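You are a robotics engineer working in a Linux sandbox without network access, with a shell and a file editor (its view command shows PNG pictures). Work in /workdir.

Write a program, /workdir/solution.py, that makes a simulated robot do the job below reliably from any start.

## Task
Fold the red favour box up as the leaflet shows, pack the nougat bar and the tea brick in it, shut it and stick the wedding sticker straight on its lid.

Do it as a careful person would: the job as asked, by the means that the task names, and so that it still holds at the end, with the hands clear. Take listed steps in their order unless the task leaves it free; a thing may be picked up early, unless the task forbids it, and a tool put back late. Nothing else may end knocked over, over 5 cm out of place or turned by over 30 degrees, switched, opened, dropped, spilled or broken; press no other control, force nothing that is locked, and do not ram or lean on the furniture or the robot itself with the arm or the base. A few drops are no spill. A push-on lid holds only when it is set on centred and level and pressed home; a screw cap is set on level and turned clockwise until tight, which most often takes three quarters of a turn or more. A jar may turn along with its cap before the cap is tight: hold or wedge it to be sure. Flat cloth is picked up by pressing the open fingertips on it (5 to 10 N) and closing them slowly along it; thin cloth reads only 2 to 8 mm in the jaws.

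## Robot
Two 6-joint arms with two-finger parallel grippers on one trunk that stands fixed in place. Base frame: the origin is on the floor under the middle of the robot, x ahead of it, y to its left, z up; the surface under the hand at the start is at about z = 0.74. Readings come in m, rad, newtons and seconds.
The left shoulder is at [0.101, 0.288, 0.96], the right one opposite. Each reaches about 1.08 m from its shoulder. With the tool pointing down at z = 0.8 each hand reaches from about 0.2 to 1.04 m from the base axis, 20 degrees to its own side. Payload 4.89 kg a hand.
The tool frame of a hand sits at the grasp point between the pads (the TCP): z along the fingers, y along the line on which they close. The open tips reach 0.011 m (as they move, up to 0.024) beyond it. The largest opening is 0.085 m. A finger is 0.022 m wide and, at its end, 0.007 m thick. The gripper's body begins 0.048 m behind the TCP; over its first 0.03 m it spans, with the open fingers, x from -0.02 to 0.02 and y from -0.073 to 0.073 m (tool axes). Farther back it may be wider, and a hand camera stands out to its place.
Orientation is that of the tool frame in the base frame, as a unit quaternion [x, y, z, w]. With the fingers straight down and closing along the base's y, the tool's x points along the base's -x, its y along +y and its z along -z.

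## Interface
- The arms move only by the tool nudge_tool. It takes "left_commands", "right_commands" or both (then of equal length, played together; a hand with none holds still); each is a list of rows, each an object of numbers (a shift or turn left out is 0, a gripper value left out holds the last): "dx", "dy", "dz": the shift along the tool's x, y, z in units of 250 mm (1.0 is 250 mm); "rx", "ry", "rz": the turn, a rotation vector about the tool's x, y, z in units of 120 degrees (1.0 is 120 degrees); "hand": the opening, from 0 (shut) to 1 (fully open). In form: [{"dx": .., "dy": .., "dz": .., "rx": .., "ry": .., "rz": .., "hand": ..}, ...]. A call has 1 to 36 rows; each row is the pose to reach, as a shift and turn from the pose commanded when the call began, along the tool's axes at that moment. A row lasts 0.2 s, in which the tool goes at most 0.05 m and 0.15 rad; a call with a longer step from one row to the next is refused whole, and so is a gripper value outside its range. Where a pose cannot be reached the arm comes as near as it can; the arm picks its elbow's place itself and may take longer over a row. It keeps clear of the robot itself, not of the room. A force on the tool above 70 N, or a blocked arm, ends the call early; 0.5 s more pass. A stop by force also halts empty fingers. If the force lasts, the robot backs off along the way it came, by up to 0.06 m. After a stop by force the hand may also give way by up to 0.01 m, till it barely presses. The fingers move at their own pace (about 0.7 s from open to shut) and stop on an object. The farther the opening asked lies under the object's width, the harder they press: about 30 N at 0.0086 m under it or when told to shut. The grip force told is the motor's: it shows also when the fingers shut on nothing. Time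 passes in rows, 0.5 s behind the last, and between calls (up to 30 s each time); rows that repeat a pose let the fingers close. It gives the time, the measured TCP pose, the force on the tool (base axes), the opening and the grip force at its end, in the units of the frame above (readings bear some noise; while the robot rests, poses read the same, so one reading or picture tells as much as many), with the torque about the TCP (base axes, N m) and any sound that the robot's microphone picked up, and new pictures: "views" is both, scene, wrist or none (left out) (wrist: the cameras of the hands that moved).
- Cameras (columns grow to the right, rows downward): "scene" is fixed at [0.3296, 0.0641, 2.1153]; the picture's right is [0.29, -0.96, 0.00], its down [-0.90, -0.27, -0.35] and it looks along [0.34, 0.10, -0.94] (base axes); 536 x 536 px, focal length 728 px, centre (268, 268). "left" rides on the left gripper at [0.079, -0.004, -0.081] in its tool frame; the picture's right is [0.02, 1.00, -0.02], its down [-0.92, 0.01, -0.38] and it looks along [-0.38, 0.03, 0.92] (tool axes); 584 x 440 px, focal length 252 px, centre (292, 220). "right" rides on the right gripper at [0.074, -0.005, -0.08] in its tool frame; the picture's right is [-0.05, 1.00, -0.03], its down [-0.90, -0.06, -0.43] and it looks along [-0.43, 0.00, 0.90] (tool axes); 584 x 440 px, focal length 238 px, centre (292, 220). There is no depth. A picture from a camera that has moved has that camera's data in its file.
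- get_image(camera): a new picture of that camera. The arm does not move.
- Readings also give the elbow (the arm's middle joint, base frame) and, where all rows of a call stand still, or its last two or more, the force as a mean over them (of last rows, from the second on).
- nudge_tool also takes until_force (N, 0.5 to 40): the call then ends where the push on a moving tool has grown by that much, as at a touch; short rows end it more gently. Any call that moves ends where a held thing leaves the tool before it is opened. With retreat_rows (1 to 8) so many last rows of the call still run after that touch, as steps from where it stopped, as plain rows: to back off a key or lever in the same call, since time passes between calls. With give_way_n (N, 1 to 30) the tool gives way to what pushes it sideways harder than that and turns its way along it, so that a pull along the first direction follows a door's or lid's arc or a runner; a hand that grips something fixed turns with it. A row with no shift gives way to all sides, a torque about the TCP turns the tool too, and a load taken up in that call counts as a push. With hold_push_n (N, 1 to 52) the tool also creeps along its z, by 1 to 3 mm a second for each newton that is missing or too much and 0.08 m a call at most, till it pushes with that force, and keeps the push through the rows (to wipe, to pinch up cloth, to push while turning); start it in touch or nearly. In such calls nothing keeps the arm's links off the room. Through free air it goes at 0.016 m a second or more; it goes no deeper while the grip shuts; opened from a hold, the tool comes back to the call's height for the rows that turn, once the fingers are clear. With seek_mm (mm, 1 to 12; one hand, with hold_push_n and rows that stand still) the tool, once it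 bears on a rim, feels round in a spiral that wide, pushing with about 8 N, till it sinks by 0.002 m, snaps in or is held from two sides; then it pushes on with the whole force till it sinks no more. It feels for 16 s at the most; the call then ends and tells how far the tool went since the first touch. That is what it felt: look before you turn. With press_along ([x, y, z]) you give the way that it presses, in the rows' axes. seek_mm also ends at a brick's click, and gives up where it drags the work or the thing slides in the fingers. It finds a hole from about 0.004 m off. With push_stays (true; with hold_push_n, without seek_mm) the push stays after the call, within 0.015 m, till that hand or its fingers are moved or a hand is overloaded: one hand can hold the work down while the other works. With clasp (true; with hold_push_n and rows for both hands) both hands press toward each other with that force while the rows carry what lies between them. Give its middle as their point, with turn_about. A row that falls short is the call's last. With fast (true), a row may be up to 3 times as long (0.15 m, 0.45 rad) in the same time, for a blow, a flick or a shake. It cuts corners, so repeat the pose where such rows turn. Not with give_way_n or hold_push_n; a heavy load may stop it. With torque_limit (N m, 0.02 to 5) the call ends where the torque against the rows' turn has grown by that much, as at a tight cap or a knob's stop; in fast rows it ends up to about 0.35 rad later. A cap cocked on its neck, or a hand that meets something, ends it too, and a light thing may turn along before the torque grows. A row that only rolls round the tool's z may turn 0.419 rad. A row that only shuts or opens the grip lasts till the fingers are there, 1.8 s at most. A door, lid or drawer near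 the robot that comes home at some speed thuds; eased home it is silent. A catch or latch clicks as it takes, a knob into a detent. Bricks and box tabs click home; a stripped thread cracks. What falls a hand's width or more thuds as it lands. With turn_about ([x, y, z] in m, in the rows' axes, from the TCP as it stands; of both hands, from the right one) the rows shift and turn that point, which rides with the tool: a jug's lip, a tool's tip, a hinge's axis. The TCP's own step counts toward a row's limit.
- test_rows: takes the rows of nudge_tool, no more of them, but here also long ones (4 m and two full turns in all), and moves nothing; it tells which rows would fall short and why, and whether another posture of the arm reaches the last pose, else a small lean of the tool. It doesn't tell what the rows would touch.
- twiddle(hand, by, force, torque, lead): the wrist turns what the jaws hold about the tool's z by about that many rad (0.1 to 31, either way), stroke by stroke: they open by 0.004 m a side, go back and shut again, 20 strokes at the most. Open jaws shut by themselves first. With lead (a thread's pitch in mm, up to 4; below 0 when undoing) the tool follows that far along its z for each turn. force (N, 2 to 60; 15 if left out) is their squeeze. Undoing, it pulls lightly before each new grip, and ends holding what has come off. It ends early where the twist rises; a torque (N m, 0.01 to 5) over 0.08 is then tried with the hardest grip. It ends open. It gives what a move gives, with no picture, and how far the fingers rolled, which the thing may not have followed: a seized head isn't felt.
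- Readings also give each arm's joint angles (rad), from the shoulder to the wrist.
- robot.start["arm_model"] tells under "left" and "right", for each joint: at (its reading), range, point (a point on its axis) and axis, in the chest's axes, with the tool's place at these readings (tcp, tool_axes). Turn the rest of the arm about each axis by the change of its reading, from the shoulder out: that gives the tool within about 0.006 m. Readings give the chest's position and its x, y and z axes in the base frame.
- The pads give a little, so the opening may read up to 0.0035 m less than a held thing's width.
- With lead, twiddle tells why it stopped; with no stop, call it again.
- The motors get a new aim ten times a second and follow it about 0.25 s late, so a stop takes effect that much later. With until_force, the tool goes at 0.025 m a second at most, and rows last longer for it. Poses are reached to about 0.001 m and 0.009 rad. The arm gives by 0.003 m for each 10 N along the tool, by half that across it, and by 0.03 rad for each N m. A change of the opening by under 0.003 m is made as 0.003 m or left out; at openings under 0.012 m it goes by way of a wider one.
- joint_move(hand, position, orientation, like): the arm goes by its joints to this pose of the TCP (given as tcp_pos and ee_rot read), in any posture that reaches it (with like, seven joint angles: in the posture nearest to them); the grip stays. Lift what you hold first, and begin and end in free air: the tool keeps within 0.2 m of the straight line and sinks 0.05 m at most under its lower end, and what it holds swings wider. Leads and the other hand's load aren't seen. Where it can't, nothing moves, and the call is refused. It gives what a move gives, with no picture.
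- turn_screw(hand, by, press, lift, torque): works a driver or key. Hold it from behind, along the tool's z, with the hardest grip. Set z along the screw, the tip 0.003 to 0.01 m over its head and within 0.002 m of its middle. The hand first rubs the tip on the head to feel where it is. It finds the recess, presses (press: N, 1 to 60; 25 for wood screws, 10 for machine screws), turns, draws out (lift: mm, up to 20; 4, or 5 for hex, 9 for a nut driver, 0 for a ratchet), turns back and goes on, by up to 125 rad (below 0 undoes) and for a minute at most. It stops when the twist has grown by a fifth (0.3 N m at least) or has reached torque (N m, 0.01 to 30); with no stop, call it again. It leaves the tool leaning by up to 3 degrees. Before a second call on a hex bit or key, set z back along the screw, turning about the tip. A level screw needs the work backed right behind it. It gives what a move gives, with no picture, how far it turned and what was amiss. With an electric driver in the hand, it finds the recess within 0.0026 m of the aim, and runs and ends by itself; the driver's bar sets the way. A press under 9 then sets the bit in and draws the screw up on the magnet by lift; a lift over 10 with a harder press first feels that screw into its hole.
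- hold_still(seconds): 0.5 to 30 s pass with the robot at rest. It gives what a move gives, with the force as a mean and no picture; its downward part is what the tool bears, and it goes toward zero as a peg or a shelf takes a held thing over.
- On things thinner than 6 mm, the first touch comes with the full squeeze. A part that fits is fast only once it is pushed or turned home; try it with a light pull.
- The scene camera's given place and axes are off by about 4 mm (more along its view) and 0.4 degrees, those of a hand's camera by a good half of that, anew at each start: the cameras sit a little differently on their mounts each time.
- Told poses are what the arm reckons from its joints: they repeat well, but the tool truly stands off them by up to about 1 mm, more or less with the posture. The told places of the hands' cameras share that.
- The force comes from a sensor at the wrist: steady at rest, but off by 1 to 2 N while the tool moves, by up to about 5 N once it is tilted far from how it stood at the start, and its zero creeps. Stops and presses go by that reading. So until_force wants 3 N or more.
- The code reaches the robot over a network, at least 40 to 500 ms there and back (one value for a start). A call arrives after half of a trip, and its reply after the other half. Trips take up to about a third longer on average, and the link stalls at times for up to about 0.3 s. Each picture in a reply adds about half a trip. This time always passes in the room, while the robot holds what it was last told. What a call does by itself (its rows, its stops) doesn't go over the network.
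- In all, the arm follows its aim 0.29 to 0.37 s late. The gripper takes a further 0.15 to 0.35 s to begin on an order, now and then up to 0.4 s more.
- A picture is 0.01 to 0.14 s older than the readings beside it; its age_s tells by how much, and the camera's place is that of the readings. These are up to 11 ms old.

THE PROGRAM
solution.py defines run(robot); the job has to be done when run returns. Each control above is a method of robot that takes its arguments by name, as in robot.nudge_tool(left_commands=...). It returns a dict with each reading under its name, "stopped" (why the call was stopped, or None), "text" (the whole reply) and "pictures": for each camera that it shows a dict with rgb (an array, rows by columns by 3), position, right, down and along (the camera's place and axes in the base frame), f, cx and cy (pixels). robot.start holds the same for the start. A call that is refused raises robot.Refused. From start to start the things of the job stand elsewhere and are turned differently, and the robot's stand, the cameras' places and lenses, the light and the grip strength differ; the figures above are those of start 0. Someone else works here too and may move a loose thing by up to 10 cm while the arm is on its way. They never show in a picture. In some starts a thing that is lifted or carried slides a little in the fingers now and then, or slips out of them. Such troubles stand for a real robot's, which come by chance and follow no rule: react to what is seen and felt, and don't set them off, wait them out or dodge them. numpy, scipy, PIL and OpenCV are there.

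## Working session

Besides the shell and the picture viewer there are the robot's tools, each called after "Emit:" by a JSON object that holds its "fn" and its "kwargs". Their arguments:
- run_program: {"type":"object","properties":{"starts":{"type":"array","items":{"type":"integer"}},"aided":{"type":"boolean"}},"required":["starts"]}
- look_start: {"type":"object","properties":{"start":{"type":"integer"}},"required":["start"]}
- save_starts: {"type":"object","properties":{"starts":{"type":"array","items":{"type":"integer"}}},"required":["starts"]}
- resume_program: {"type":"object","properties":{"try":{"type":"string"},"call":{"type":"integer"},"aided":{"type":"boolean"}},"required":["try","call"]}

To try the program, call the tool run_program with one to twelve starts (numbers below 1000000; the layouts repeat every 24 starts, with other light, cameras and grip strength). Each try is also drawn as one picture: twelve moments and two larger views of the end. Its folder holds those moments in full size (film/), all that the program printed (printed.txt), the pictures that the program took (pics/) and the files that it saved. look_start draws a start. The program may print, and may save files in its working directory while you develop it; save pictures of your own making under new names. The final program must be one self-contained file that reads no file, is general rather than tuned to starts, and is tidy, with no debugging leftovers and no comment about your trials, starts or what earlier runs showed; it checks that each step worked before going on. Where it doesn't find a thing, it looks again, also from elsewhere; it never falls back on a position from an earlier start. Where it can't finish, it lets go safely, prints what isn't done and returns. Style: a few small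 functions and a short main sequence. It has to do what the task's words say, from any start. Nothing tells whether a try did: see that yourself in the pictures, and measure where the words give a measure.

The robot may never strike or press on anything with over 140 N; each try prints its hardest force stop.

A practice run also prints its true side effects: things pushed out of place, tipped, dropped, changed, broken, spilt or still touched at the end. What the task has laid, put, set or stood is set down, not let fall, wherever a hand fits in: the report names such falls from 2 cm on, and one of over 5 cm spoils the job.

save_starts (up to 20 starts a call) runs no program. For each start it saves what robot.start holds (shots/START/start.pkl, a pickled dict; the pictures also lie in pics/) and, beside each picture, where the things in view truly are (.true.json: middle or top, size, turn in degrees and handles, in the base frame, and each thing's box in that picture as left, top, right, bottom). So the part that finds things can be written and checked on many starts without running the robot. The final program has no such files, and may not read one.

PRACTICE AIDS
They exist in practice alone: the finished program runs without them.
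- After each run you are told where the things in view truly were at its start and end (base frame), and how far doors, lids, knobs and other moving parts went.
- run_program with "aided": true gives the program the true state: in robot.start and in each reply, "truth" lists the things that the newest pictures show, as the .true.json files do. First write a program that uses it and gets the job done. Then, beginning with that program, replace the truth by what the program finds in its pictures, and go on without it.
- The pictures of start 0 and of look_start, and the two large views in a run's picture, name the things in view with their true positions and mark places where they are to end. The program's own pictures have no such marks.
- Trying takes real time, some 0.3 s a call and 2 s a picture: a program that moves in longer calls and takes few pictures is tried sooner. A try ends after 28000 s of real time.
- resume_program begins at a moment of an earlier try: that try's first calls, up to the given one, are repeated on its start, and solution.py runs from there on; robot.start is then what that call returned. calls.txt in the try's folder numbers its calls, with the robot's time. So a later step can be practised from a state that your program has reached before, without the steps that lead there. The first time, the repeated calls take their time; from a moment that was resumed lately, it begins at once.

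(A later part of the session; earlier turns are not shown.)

View /workdir/v/scenes0.png

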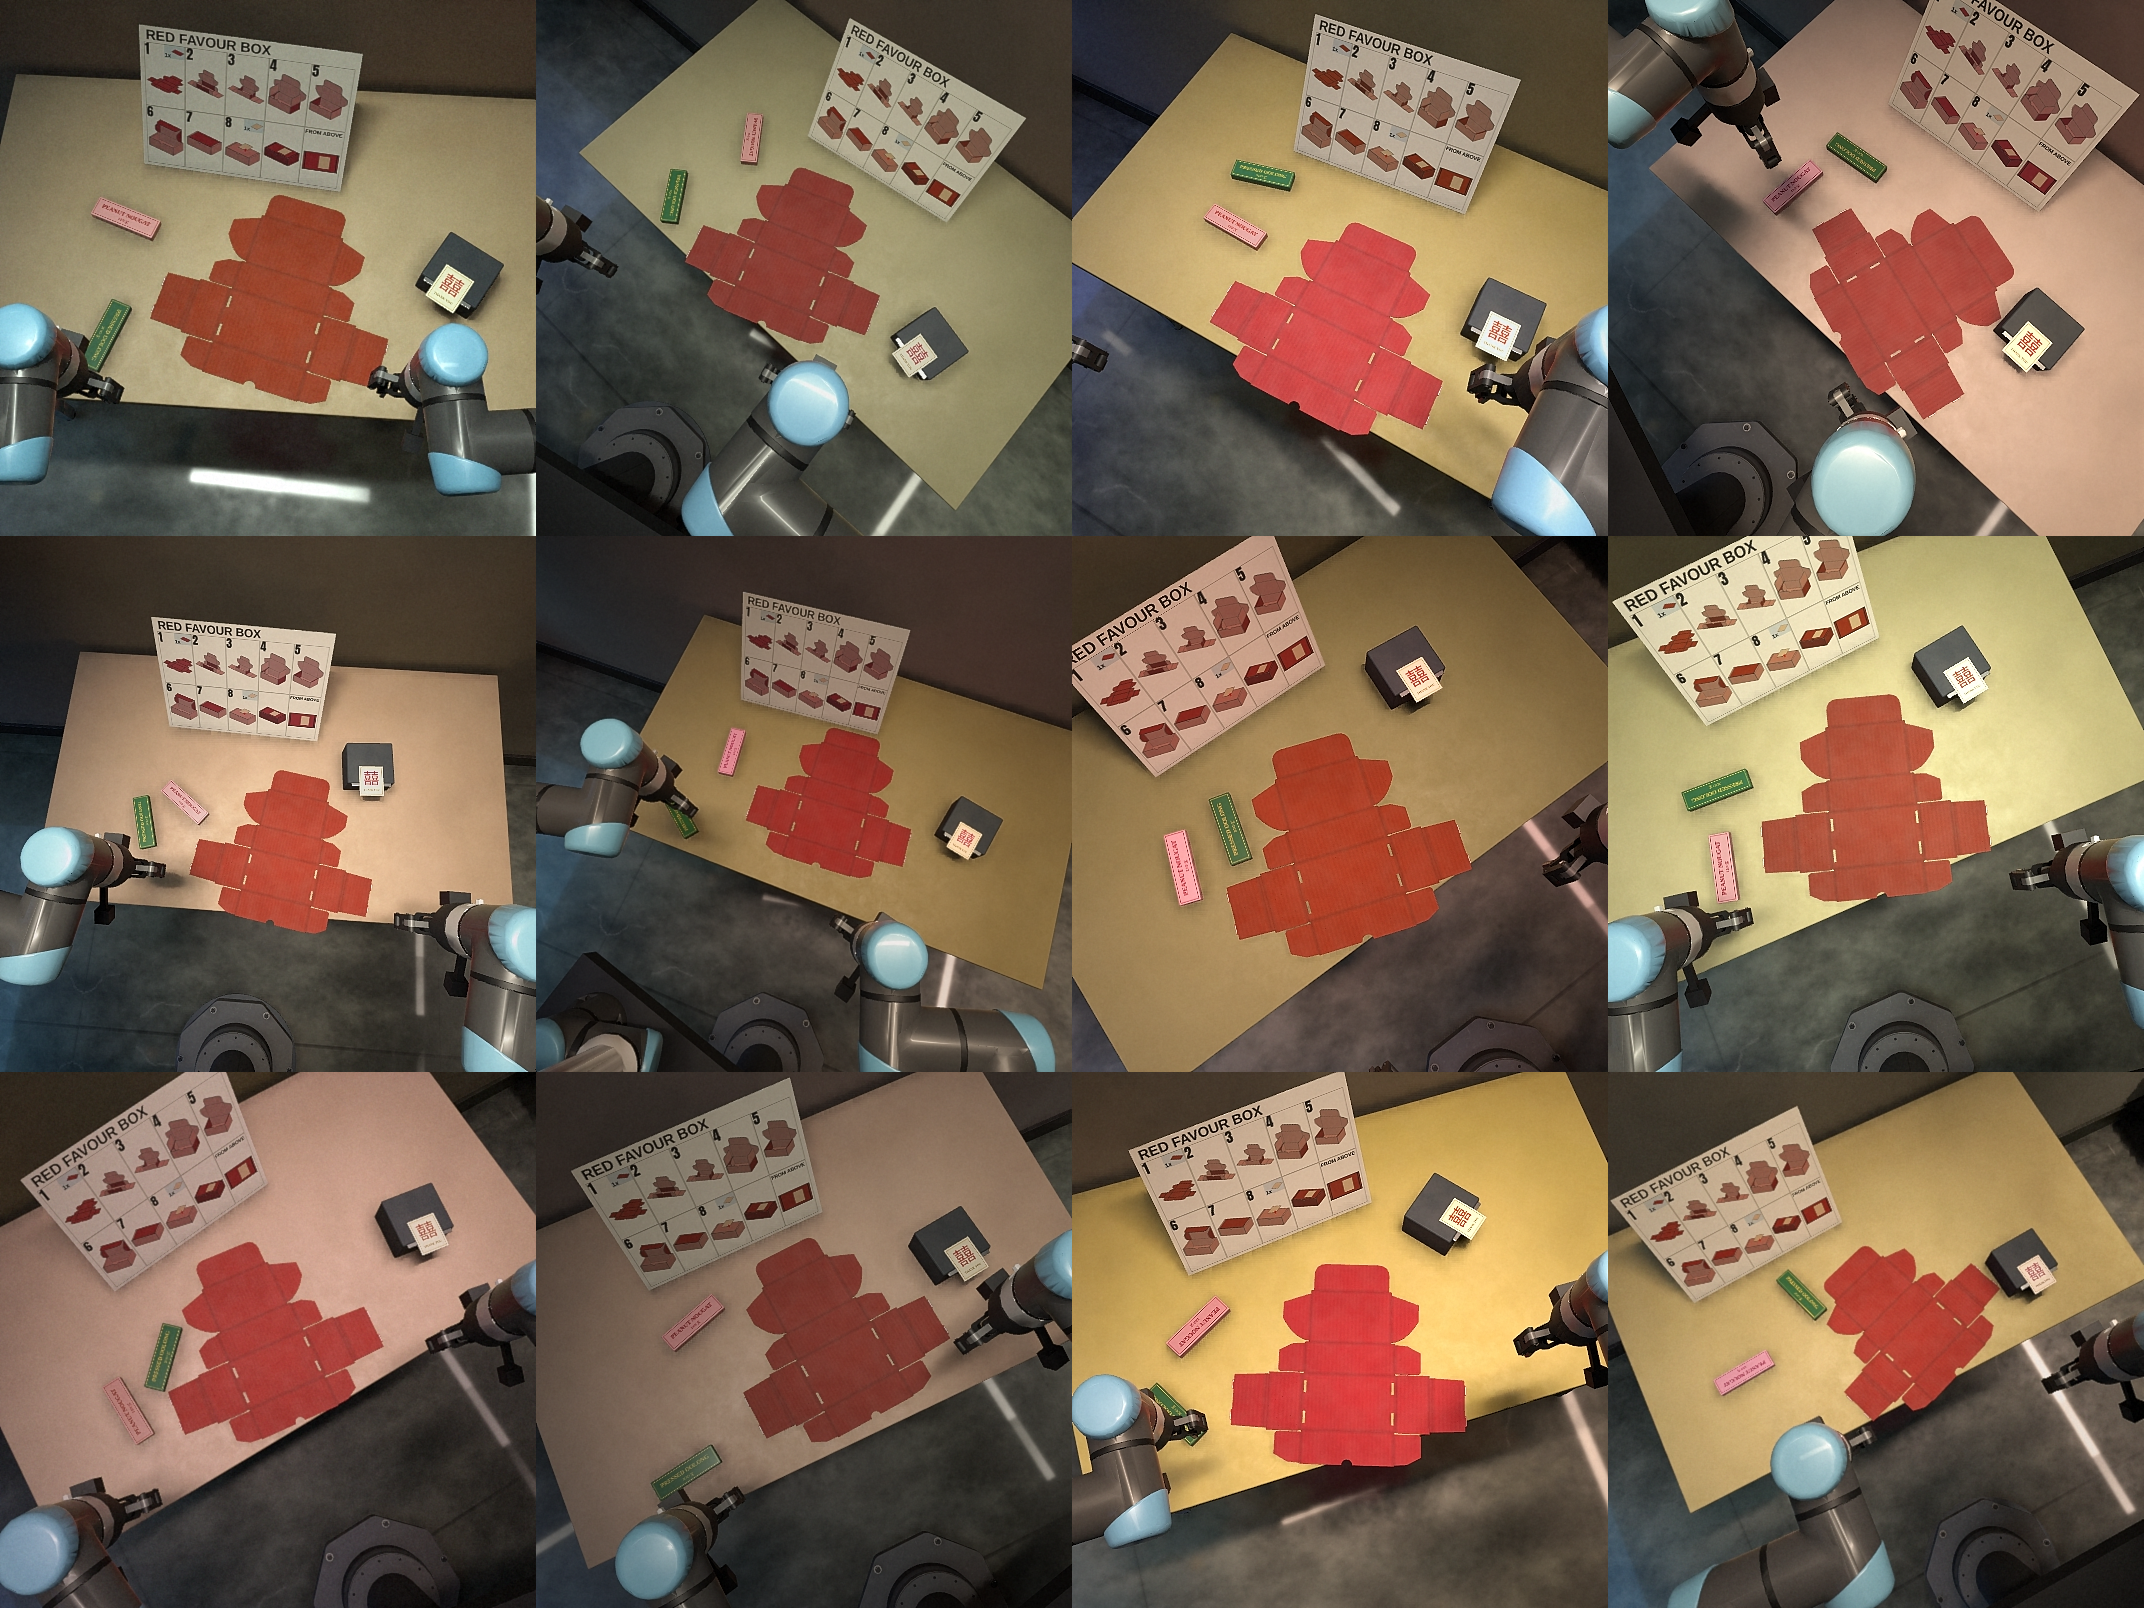

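View /workdir/v/scenes1.png

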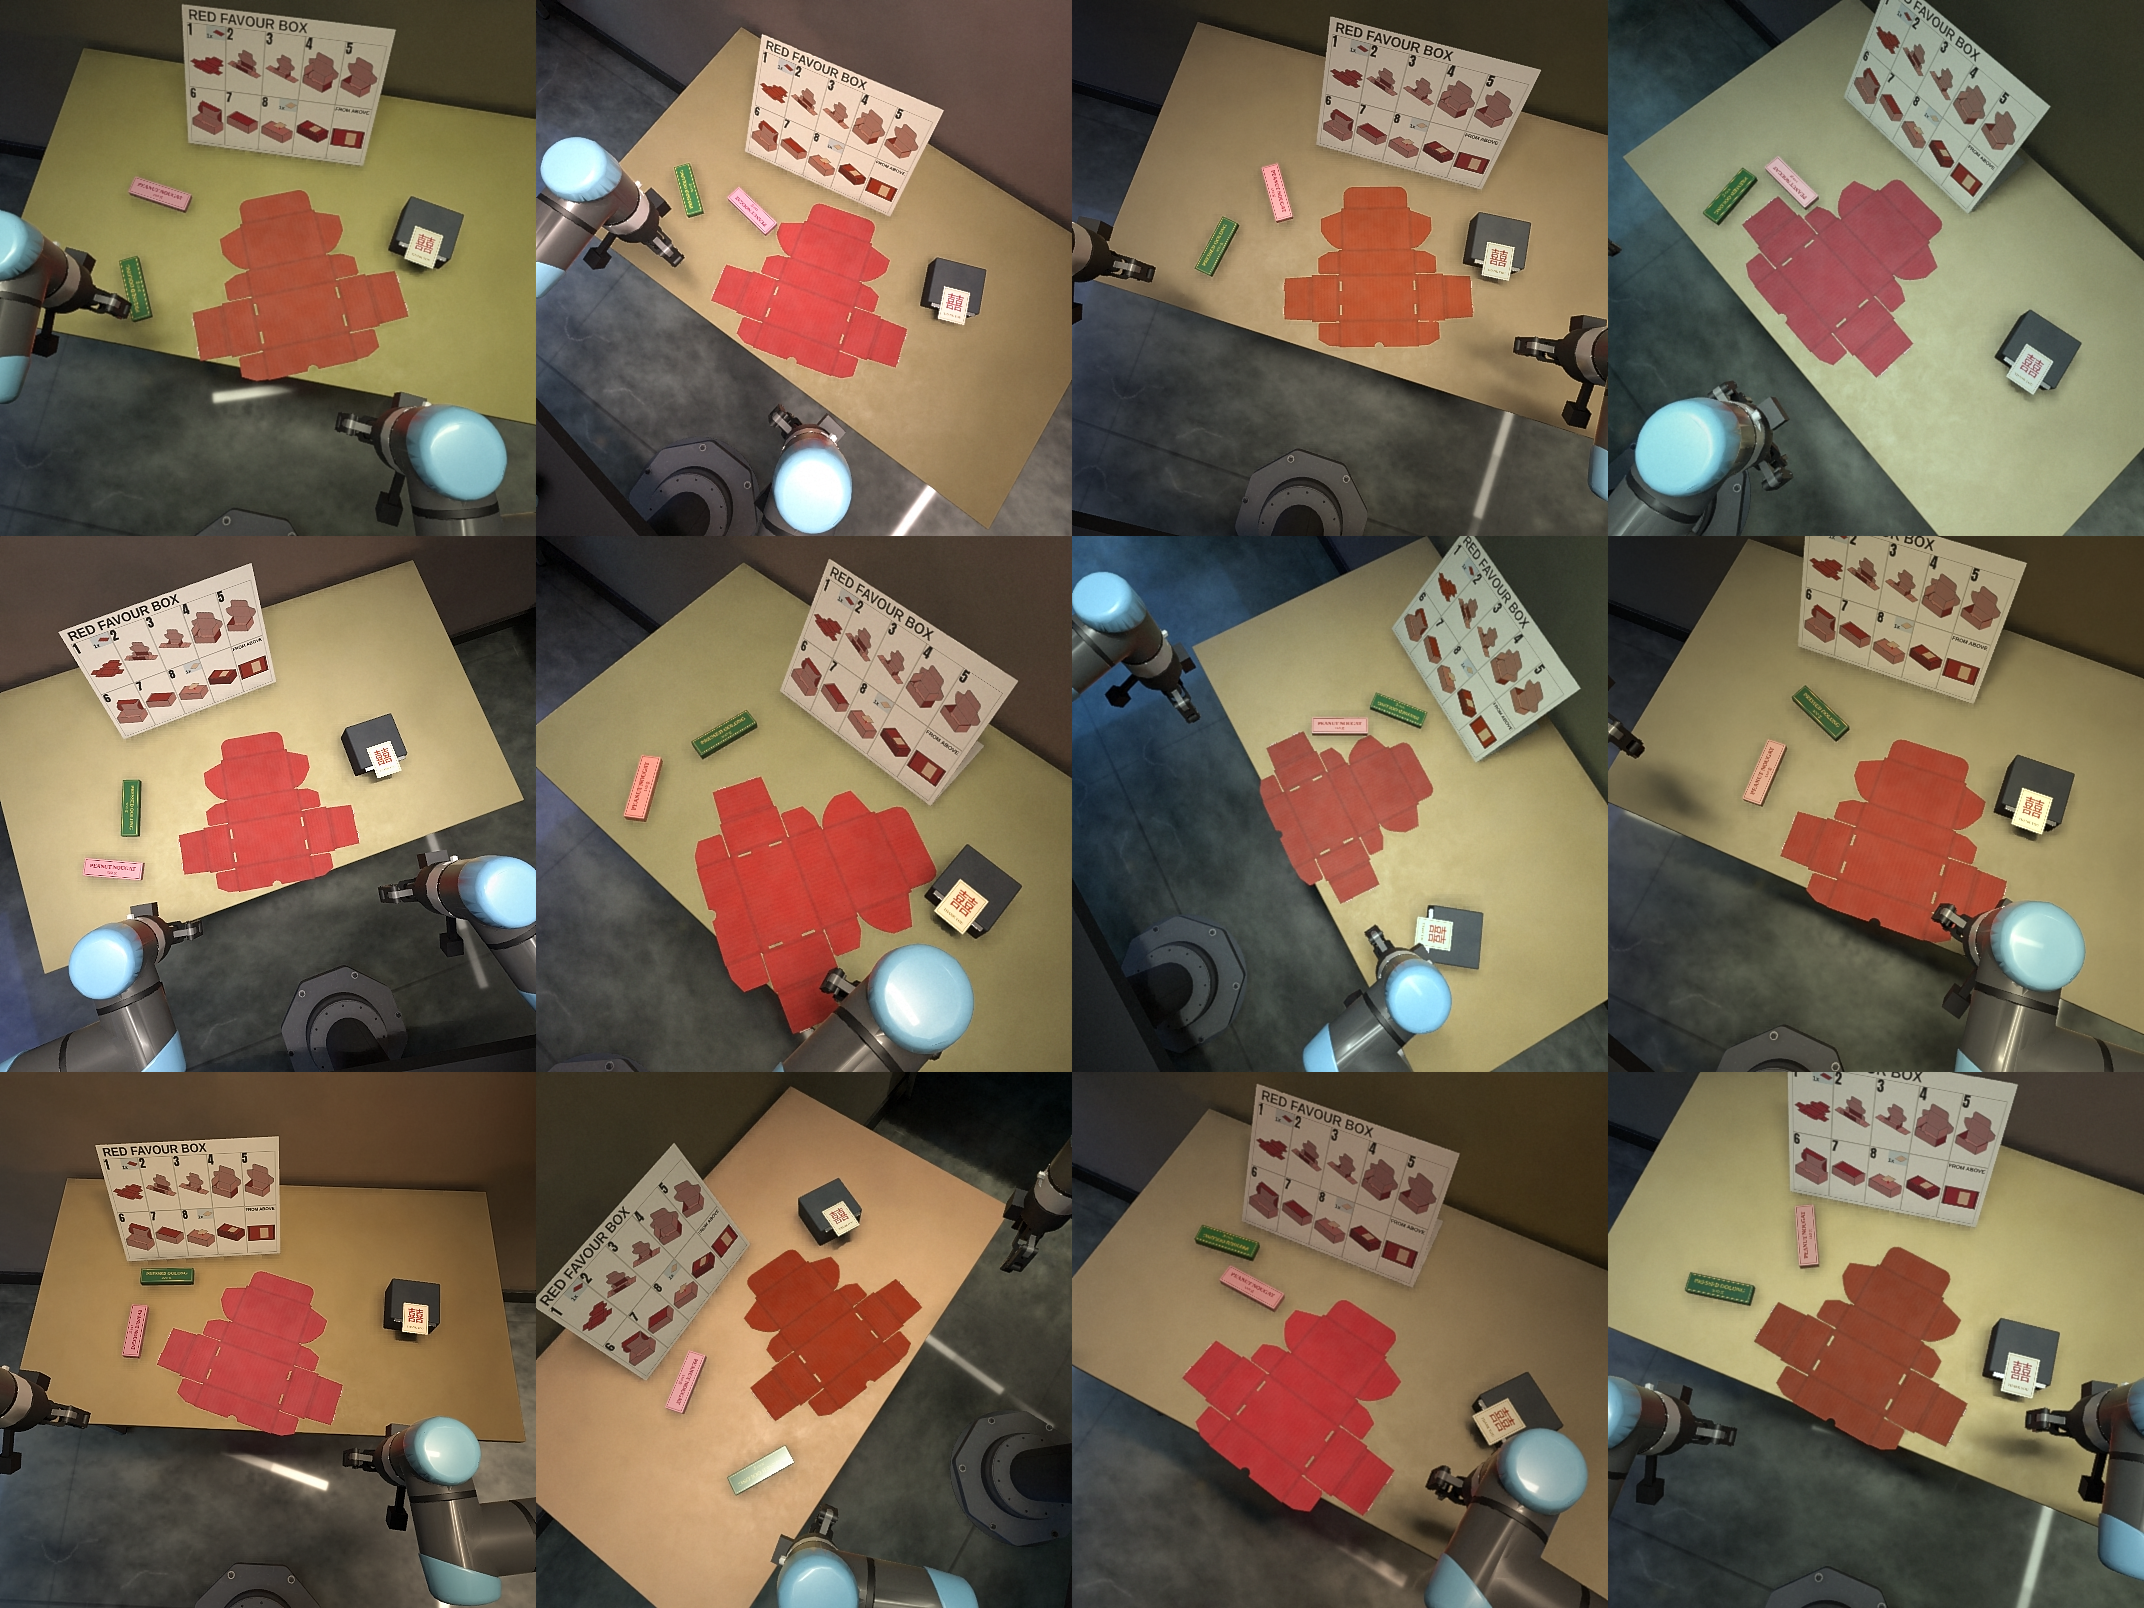

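View /workdir/v/leaf0.png

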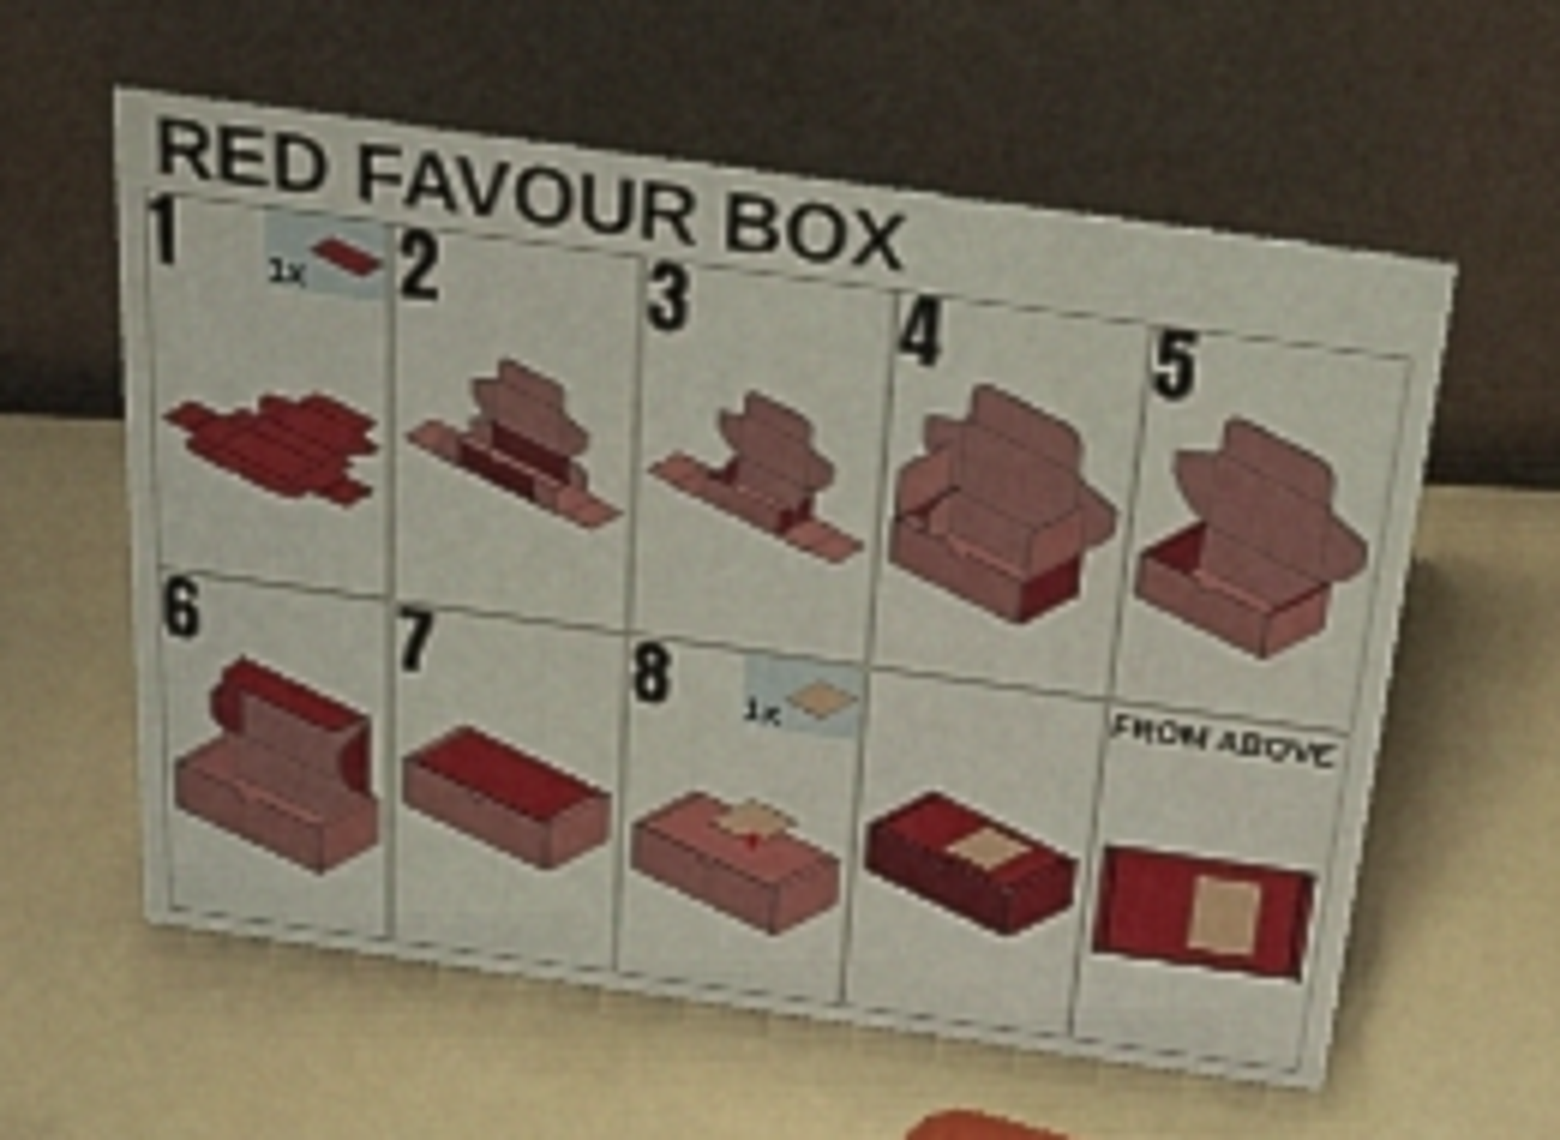

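View /workdir/v/box0.png

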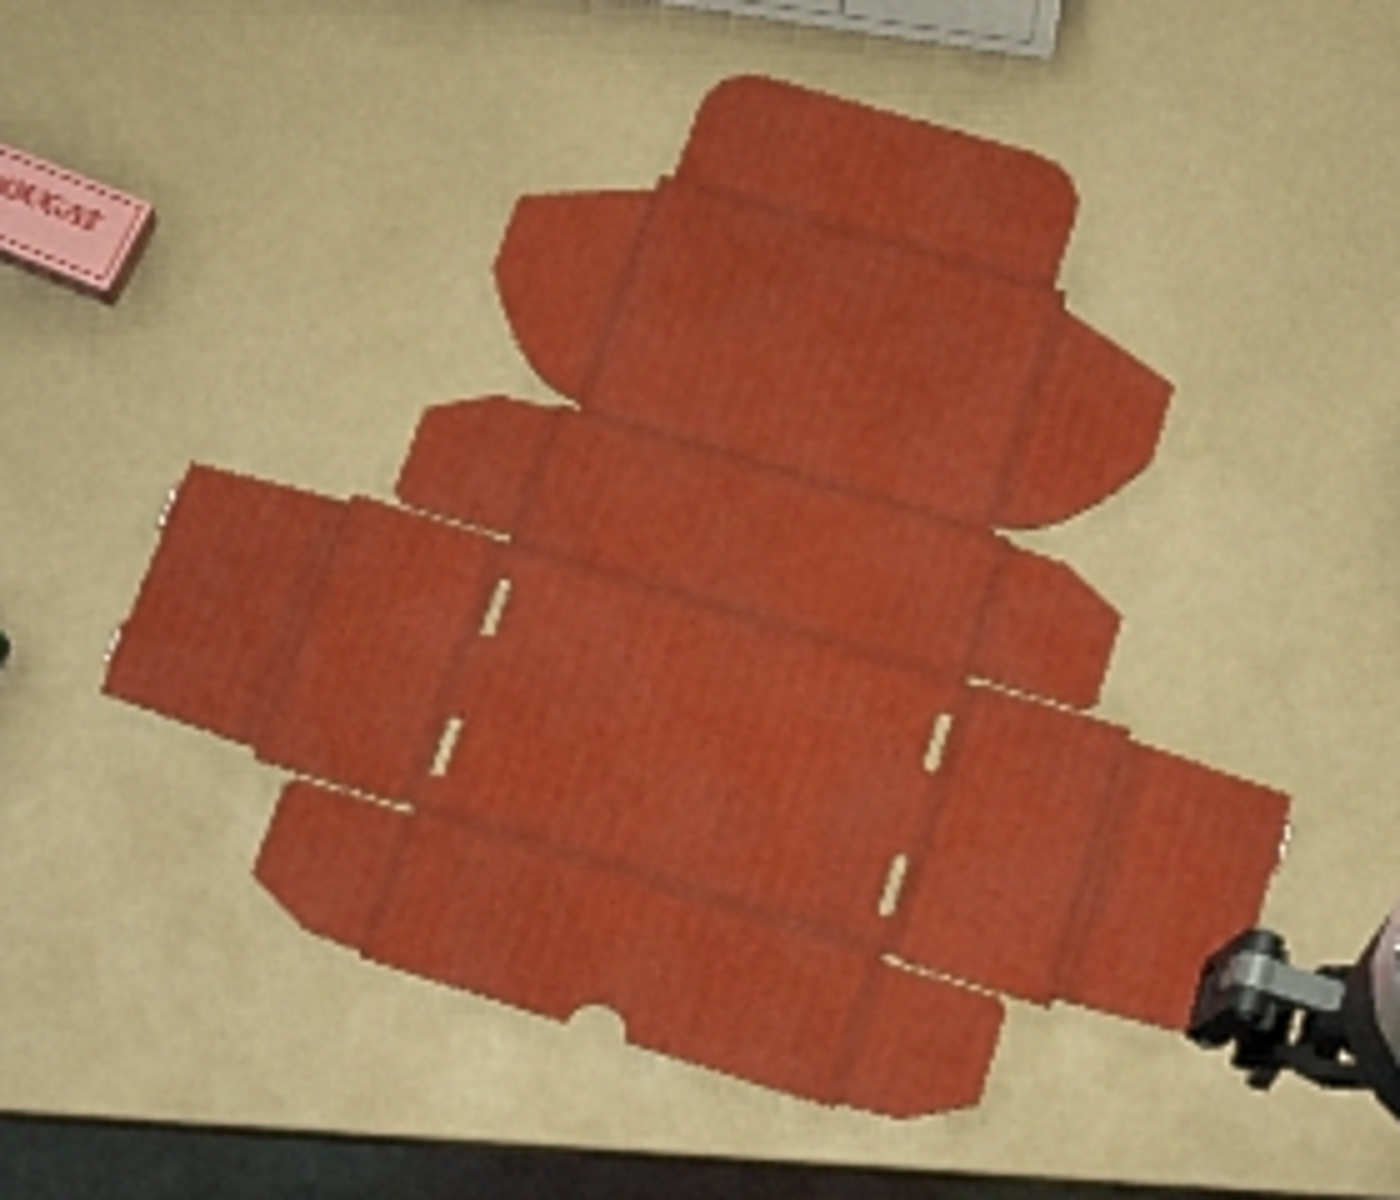

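```bash
cd /workdir; cat > tab.py <<'E'
import json,numpy as np,pickle,collections
allp=collections.defaultdict(list)
for s in range(40):
    T={}
    for c in ['scene','left','right']:
        for t in json.load(open(f'shots/{s}/pics/000_{c}.true.json'))['things']: T[t['name']]=t
    b=T['red favour box']
    f=lambda n:(T[n]['centre'],T[n]['yaw']) if n in T else None
    print(s,b['centre'],b['size'],b['yaw']+90,'N',f('nougat bar'),'T',f('tea brick'),'S',f('wedding sticker'))
    a=np.radians(b['yaw']+90);R=np.array([[np.cos(a),np.sin(a),0],[-np.sin(a),np.cos(a),0],[0,0,1]])
    for n,t in T.items():
        if 'pivot' in t:
            allp[n].append(np.r_[R@(np.array(t['pivot'])-b['centre']),R@(np.array(t['centre'])-b['centre']),R@np.array(t['axis']), t['shut_open'], t['now'], R@(np.array(t['handles'][0])-b['centre']) if 'handles' in t else [0,0,0]])
        elif 'size' in t and 'centre' in t: allp[n].append(np.array(t['size']))
np.set_printoptions(precision=4,suppress=True,linewidth=200)
for n,v in allp.items(): print(n,len(v),np.mean(v,0), np.std(v,0)[:3])
E
python3 tab.py
```

```text
0 [0.713, 0.193, 0.742] [0.195, 0.112, 0.003] -1.0 N ([0.851, 0.54, 0.75], -97.0) T ([0.608, 0.49, 0.75], 173.0) S ([0.866, -0.118, 0.815], -109.0)
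1 [0.739, -0.2, 0.733] [0.198, 0.114, 0.003] 6.0 N ([1.026, 0.049, 0.742], -157.0) T ([0.793, 0.138, 0.742], -158.0) S ([0.715, -0.544, 0.806], -118.0)
2 [0.723, -0.143, 0.732] [0.196, 0.111, 0.003] -9.0 N ([0.924, 0.125, 0.74], -104.0) T ([1.065, 0.115, 0.74], -87.0) S ([0.832, -0.452, 0.805], -100.0)
3 [0.701, 0.154, 0.746] [0.193, 0.108, 0.003] -2.0 N ([0.678, 0.488, 0.754], 11.0) T ([0.832, 0.472, 0.754], 110.0) S ([0.881, -0.061, 0.819], -77.0)
4 [0.708, -0.11, 0.735] [0.188, 0.107, 0.003] -8.0 N ([0.883, 0.161, 0.744], -127.0) T ([0.821, 0.261, 0.744], 17.0) S ([0.964, -0.321, 0.808], -86.0)
5 [0.77, 0.246, 0.75] [0.192, 0.117, 0.003] 18.0 N ([0.792, 0.589, 0.759], 21.0) T ([0.565, 0.597, 0.759], 66.0) S ([0.913, -0.065, 0.823], -89.0)
6 [0.763, -0.091, 0.749] [0.197, 0.113, 0.003] -27.0 N ([1.002, 0.126, 0.757], -27.0) T ([0.995, 0.01, 0.757], -23.0) S ([0.943, -0.456, 0.822], -104.0)
7 [0.735, -0.068, 0.747] [0.192, 0.118, 0.003] -7.0 N ([0.741, 0.25, 0.756], -3.0) T ([0.901, 0.233, 0.756], 99.0) S ([0.998, -0.313, 0.82], -71.0)
8 [0.718, 0.135, 0.746] [0.179, 0.108, 0.003] 4.0 N ([0.739, 0.453, 0.754], 14.0) T ([0.821, 0.351, 0.754], -33.0) S ([0.871, -0.253, 0.818], -87.0)
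9 [0.74, -0.143, 0.751] [0.183, 0.119, 0.003] -7.0 N ([1.004, 0.07, 0.759], -83.0) T ([0.753, 0.251, 0.759], -93.0) S ([0.769, -0.461, 0.824], -94.0)
10 [0.727, -0.005, 0.74] [0.188, 0.114, 0.003] -18.0 N ([0.96, 0.246, 0.749], 121.0) T ([0.797, 0.332, 0.749], 31.0) S ([1.014, -0.328, 0.813], -50.0)
11 [0.747, -0.036, 0.742] [0.193, 0.108, 0.003] 19.0 N ([0.863, 0.383, 0.75], 95.0) T ([0.978, 0.182, 0.75], -162.0) S ([0.754, -0.33, 0.814], -86.0)
12 [0.751, 0.062, 0.747] [0.194, 0.115, 0.003] 27.0 N ([0.936, 0.443, 0.755], -94.0) T ([0.71, 0.421, 0.755], 32.0) S ([0.942, -0.15, 0.82], -97.0)
13 [0.739, 0.126, 0.737] [0.203, 0.108, 0.003] 23.0 N ([0.833, 0.411, 0.746], 89.0) T ([0.762, 0.571, 0.746], 61.0) S ([0.975, -0.108, 0.81], -62.0)
14 [0.761, -0.074, 0.75] [0.186, 0.107, 0.003] 13.0 N ([0.958, 0.214, 0.758], -152.0) T ([0.8, 0.322, 0.758], -13.0) S ([0.886, -0.313, 0.823], -90.0)
15 [0.763, 0.123, 0.736] [0.196, 0.117, 0.003] 6.0 N ([0.833, 0.36, 0.744], 98.0) T ([0.702, 0.414, 0.744], -162.0) S ([0.985, -0.273, 0.809], -71.0)
16 [0.708, 0.178, 0.747] [0.191, 0.109, 0.003] 1.0 N ([0.696, 0.559, 0.755], -104.0) T ([0.838, 0.501, 0.755], 172.0) S ([0.844, -0.121, 0.82], -81.0)
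17 [0.728, -0.194, 0.739] [0.198, 0.117, 0.003] -39.0 N ([0.772, 0.152, 0.747], 23.0) T ([0.963, 0.083, 0.747], -24.0) S ([0.859, -0.497, 0.812], -101.0)
18 [0.739, 0.118, 0.742] [0.185, 0.114, 0.003] -8.0 N ([0.9, 0.279, 0.75], -34.0) T ([1.047, 0.233, 0.75], 124.0) S ([0.794, -0.247, 0.815], -132.0)
19 [0.718, 0.087, 0.746] [0.203, 0.11, 0.003] 16.0 N ([0.732, 0.422, 0.755], 15.0) T ([0.908, 0.407, 0.755], -100.0) S ([0.952, -0.075, 0.819], -76.0)
20 [0.735, 0.1, 0.743] [0.203, 0.115, 0.003] -12.0 N ([0.812, 0.403, 0.752], -177.0) T ([0.976, 0.354, 0.752], -82.0) S ([0.904, -0.286, 0.816], -91.0)
21 [0.763, -0.001, 0.738] [0.186, 0.108, 0.003] -31.0 N ([1.057, 0.206, 0.746], 94.0) T ([0.823, 0.322, 0.746], 50.0) S ([0.866, -0.284, 0.81], -128.0)
22 [0.73, -0.022, 0.748] [0.185, 0.114, 0.003] -11.0 N ([0.962, 0.176, 0.756], -95.0) T ([1.04, 0.282, 0.756], 95.0) S ([0.884, -0.39, 0.821], -129.0)
23 [0.755, -0.002, 0.75] [0.182, 0.109, 0.003] -20.0 N ([1.031, 0.159, 0.758], 15.0) T ([0.883, 0.317, 0.758], -93.0) S ([0.785, -0.311, 0.822], -96.0)
24 [0.713, 0.193, 0.742] [0.195, 0.112, 0.003] -1.0 N ([0.851, 0.54, 0.75], -97.0) T ([0.608, 0.49, 0.75], 173.0) S ([0.866, -0.118, 0.815], -109.0)
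25 [0.739, -0.2, 0.733] [0.198, 0.114, 0.003] 6.0 N ([1.026, 0.049, 0.742], -157.0) T ([0.793, 0.138, 0.742], -158.0) S ([0.715, -0.544, 0.806], -118.0)
26 [0.723, -0.143, 0.732] [0.196, 0.111, 0.003] -9.0 N ([0.924, 0.124, 0.74], -104.0) T ([1.065, 0.115, 0.74], -87.0) S ([0.832, -0.452, 0.805], -100.0)
27 [0.701, 0.154, 0.746] [0.193, 0.108, 0.003] -2.0 N ([0.678, 0.488, 0.754], 11.0) T ([0.832, 0.472, 0.754], 110.0) S ([0.881, -0.061, 0.819], -77.0)
28 [0.708, -0.11, 0.735] [0.188, 0.107, 0.003] -8.0 N ([0.883, 0.161, 0.744], -127.0) T ([0.821, 0.261, 0.744], 17.0) S ([0.964, -0.321, 0.808], -86.0)
29 [0.77, 0.246, 0.75] [0.192, 0.117, 0.003] 18.0 N ([0.792, 0.589, 0.759], 21.0) T ([0.565, 0.597, 0.759], 66.0) S ([0.913, -0.065, 0.823], -89.0)
30 [0.763, -0.091, 0.749] [0.197, 0.113, 0.003] -27.0 N ([1.002, 0.126, 0.757], -27.0) T ([0.995, 0.01, 0.757], -23.0) S ([0.943, -0.456, 0.822], -104.0)
31 [0.735, -0.068, 0.747] [0.192, 0.118, 0.003] -7.0 N ([0.741, 0.25, 0.756], -3.0) T ([0.901, 0.233, 0.756], 99.0) S ([0.998, -0.313, 0.82], -71.0)
32 [0.718, 0.135, 0.746] [0.179, 0.108, 0.003] 4.0 N ([0.739, 0.453, 0.754], 14.0) T ([0.821, 0.351, 0.754], -33.0) S ([0.871, -0.253, 0.818], -87.0)
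33 [0.74, -0.143, 0.751] [0.183, 0.119, 0.003] -7.0 N ([1.004, 0.07, 0.759], -83.0) T ([0.753, 0.251, 0.759], -93.0) S ([0.769, -0.461, 0.824], -94.0)
34 [0.727, -0.005, 0.74] [0.188, 0.114, 0.003] -18.0 N ([0.96, 0.246, 0.749], 121.0) T ([0.797, 0.332, 0.749], 31.0) S ([1.014, -0.328, 0.813], -50.0)
35 [0.747, -0.036, 0.742] [0.193, 0.108, 0.003] 19.0 N ([0.863, 0.383, 0.75], 95.0) T ([0.978, 0.182, 0.75], -162.0) S ([0.754, -0.33, 0.814], -86.0)
36 [0.751, 0.062, 0.747] [0.194, 0.115, 0.003] 27.0 N ([0.936, 0.443, 0.755], -94.0) T ([0.71, 0.421, 0.755], 32.0) S ([0.942, -0.15, 0.82], -97.0)
37 [0.739, 0.126, 0.737] [0.203, 0.108, 0.003] 23.0 N ([0.833, 0.411, 0.746], 89.0) T ([0.762, 0.571, 0.746], 61.0) S ([0.975, -0.108, 0.81], -62.0)
38 [0.761, -0.074, 0.75] [0.186, 0.107, 0.003] 13.0 N ([0.958, 0.214, 0.758], -152.0) T ([0.8, 0.322, 0.758], -13.0) S ([0.886, -0.313, 0.823], -90.0)
39 [0.763, 0.123, 0.736] [0.196, 0.117, 0.003] 6.0 N ([0.833, 0.36, 0.744], 98.0) T ([0.702, 0.414, 0.744], -162.0) S ([0.985, -0.273, 0.809], -71.0)
red favour box 40 [0.192  0.1122 0.003 ] [0.0063 0.0039 0.    ]
nougat bar 40 [0.14  0.042 0.02 ] [0. 0. 0.]
tea brick 40 [0.14  0.042 0.02 ] [0. 0. 0.]
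wedding sticker 40 [0.06  0.076 0.   ] [0. 0. 0.]
red favour box right inner wall 39 [ 0.0001 -0.1663  0.      0.     -0.1977  0.     -0.9996  0.0002  0.     90.      0.      0.      0.     -0.221   0.    ] [0.0012 0.0043 0.    ]
red favour box right wall top 40 [ 0.0001 -0.1594  0.      0.     -0.163   0.     -0.9997  0.0001  0.     90.      0.      0.      0.      0.      0.    ] [0.001  0.0043 0.    ]
red favour box right front ear 40 [-0.0887 -0.0927  0.     -0.0864 -0.1175  0.     -0.9997  0.0001  0.     90.      0.      0.     -0.0826 -0.1362  0.    ] [0.0025 0.0032 0.    ]
red favour box right outer wall 40 [ 0.     -0.0961  0.      0.0001 -0.128   0.     -0.9997  0.0001  0.     90.      0.      0.      0.      0.      0.    ] [0.0007 0.0031 0.    ]
red favour box right back ear 29 [ 0.0889 -0.0922  0.      0.0865 -0.117   0.     -1.0001  0.0016  0.     90.      0.      0.      0.0827 -0.1358  0.    ] [0.0027 0.0033 0.    ]
red favour box left front ear 38 [-0.0889  0.0926  0.     -0.0866  0.1176  0.      0.9995  0.0004  0.     90.      0.      0.     -0.0829  0.1364  0.    ] [0.0026 0.0032 0.    ]
red favour box front wall 38 [-0.0562  0.      0.     -0.0876 -0.0001  0.      0.0001  0.9997  0.     90.      0.      0.      0.      0.      0.    ] [0.0019 0.0005 0.    ]
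label feeder 16 [0.12  0.118 0.075] [0. 0. 0.]
red favour box left inner wall 38 [ 0.0001  0.166   0.      0.      0.1973  0.      0.9998 -0.0002  0.     90.      0.      0.      0.0001  0.2207  0.    ] [0.001  0.0039 0.    ]
red favour box left wall top 38 [ 0.0001  0.1592  0.      0.      0.1627  0.      0.9998 -0.0002  0.     90.      0.      0.      0.      0.      0.    ] [0.0009 0.0039 0.    ]
red favour box left outer wall 37 [ 0.0001  0.0963  0.      0.      0.1281  0.      0.9997  0.0001  0.     90.      0.      0.      0.      0.      0.    ] [0.0006 0.0032 0.    ]
red favour box left back ear 17 [ 0.0882  0.0939  0.      0.086   0.1185  0.      0.9991  0.0016  0.     90.      0.      0.      0.0822  0.1372  0.    ] [0.0025 0.0024 0.    ]
red favour box left lid wing 4 [ 0.1727  0.0874  0.      0.1746  0.1104  0.      1.0008  0.003   0.     90.      0.      0.      0.1858  0.1326  0.    ] [0.0021 0.0028 0.    ]
red favour box right lid wing 10 [ 0.1729 -0.0853  0.      0.1751 -0.1089  0.     -0.9995  0.0006  0.     90.      0.      0.      0.1861 -0.1319  0.    ] [0.0052 0.0041 0.    ]
red favour box back wall 8 [ 0.0569  0.      0.      0.0893  0.0001  0.     -0.0032 -0.9989  0.     90.      0.      0.      0.      0.      0.    ] [0.0021 0.0004 0.    ]
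red favour box lid 2 [ 0.1207  0.0003  0.      0.1758  0.001   0.      0.002  -0.9968  0.     90.      0.      0.      0.      0.      0.    ] [0.0074 0.0005 0.    ]
```

```bash
cd /workdir; mkdir -p dev; cat > dev/lib0.py <<'E'
import numpy as np, cv2, pickle
from scipy.spatial.transform import Rotation as Rot, Slerp
np.set_printoptions(precision=4, suppress=True, linewidth=200)

def unit(v):
    v = np.asarray(v, float); return v / np.linalg.norm(v)
def axes(z, y):
    z = unit(z); y = np.asarray(y, float); y = unit(y - z * (y @ z))
    return np.column_stack([np.cross(y, z), y, z])
def rot(axis, deg): return Rot.from_rotvec(unit(axis) * np.radians(deg)).as_matrix()
X, Y, Z = np.eye(3)

class Rig:
    def __init__(s, robot):
        s.r = robot; s.last = robot.start; s.truth = {}; s.cmd = {}; s.n = 0
        s.note(robot.start)
        for h in ('left', 'right'): s.cmd[h] = s.pose(h)
    def note(s, o):
        if 'left_tcp_pos' in o or 'right_tcp_pos' in o: s.last = {**s.last, **o}
        t = o.get('truth')
        if t:
            if isinstance(t, dict): t = t.get('things', t)
            for k in t: s.truth[k['name'].replace('red favour box ', '')] = dict(k, t=o.get('time_s'))
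        return o
    def pose(s, h):
        return np.array(s.last[h + '_tcp_pos']), Rot.from_quat(s.last[h + '_ee_rot']).as_matrix()
    def force(s, h): return np.array(s.last[h + '_ft_force'])
    def pic(s, cam):
        return s.note(s.r.get_image(camera=cam))['pictures'][cam]
    def row(s, h, p, R, g):
        p0, R0 = s.cmd[h]
        d = R0.T @ (p - p0) / .25; w = Rot.from_matrix(R0.T @ R).as_rotvec() / np.radians(120)
        r = dict(zip(('dx', 'dy', 'dz', 'rx', 'ry', 'rz'), map(float, [*d, *w])))
        if g is not None: r['hand'] = float(np.clip(g / .085, 0, 1))
        return r
    def move(s, step=.045, turn=.14, **kw):
        """left=[(p,R,g),...]"""
        paths = {h: kw.pop(h) for h in ('left', 'right') if h in kw}
        rows = {h: [] for h in paths}; cur = {h: s.cmd[h] for h in paths}
        for i in range(max(map(len, paths.values()))):
            n = 1; nxt = {}
            for h, P in paths.items():
                w = tuple(P[min(i, len(P) - 1)]) + (None, None)
                p = cur[h][0] if w[0] is None else np.array(w[0], float); R = cur[h][1] if w[1] is None else w[1]
                rv = Rot.from_matrix(cur[h][1].T @ R).as_rotvec()
                n = max(n, int(np.ceil(np.linalg.norm(p - cur[h][0]) / step - 1e-6)), int(np.ceil(np.linalg.norm(rv) / turn - 1e-6)))
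                nxt[h] = (p, R, w[2], rv)
            for h, (p, R, g, rv) in nxt.items():
                for k in range(1, n + 1):
                    rows[h].append((cur[h][0] + (p - cur[h][0]) * k / n, cur[h][1] @ Rot.from_rotvec(rv * k / n).as_matrix(), g))
                cur[h] = (p, R)
        N = len(next(iter(rows.values())))
        for a in range(0, N, 36):
            args = {h + '_commands': [s.row(h, *q) for q in rows[h][a:a + 36]] for h in rows}
            o = s.note(s.r.nudge_tool(**args, **kw))
            for h in rows:
                s.cmd[h] = rows[h][min(a + 36, N) - 1][:2]
                if o['stopped'] or 'hold_push_n' in kw or 'give_way_n' in kw: s.cmd[h] = s.pose(h)
            if o['stopped']:
                print('  stopped:', o['stopped']); break
        return o
    def go(s, h, p=None, R=None, g=None, **kw):
        return s.move(**{h: [(p, R, g)]}, **kw)
    def angles(s):
        return {k: v['now'] for k, v in s.truth.items() if 'now' in v}
E
cat > dev/e1.py <<'E'
def run(robot):
    G = Rig(robot)
    print(type(robot.start['truth']))
    b = G.truth['red favour box']; c = np.array(b['centre'])
    D = axes(-Z, Y)
    Dv = rot(Y, 22) @ D
    o = G.go('right', [0.6, -0.3, 1.0], D)
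    print(o['text']); print(o.keys())
    G.go('left', c + [0.10, 0, 0.25], Dv)
    G.pic('left')
    G.go('left', c + [0.22, 0, 0.12], Dv)
    G.pic('left')
    G.go('left', c + [0.03, 0, 0.12], Dv)
    G.pic('left')
    G.go('left', c + [0.03, 0.16, 0.05], Dv)
    G.pic('left')
    G.go('left', c + [0.25, 0.1, 0.2], rot(Y, -35) @ D)
    G.pic('left')
    o = G.go('left', [0.5, 0.45, 1.0], D)
    print(o['text'])
    st = np.array(G.truth['wedding sticker']['centre'])
    G.go('right', st + [-0.10, 0.03, 0.03], axes([1, -.3, -.5], -Y) )
    G.pic('right')
    G.pic('scene')
    o = G.go('right', st + [-0.02, -0.15, 0.02], axes([0, 1, -.2], X) )
    print(o['text'])
    G.pic('right')
    G.pic('scene')
    for k, v in G.truth.items(): print(v)
E
cat > mk.sh <<'E'
#!/bin/bash
cd /workdir; cat "$@" > solution.py; python3 -m py_compile solution.py
E
chmod +x mk.sh; ./mk.sh dev/lib0.py dev/e1.py
```

```text
(no output)
```

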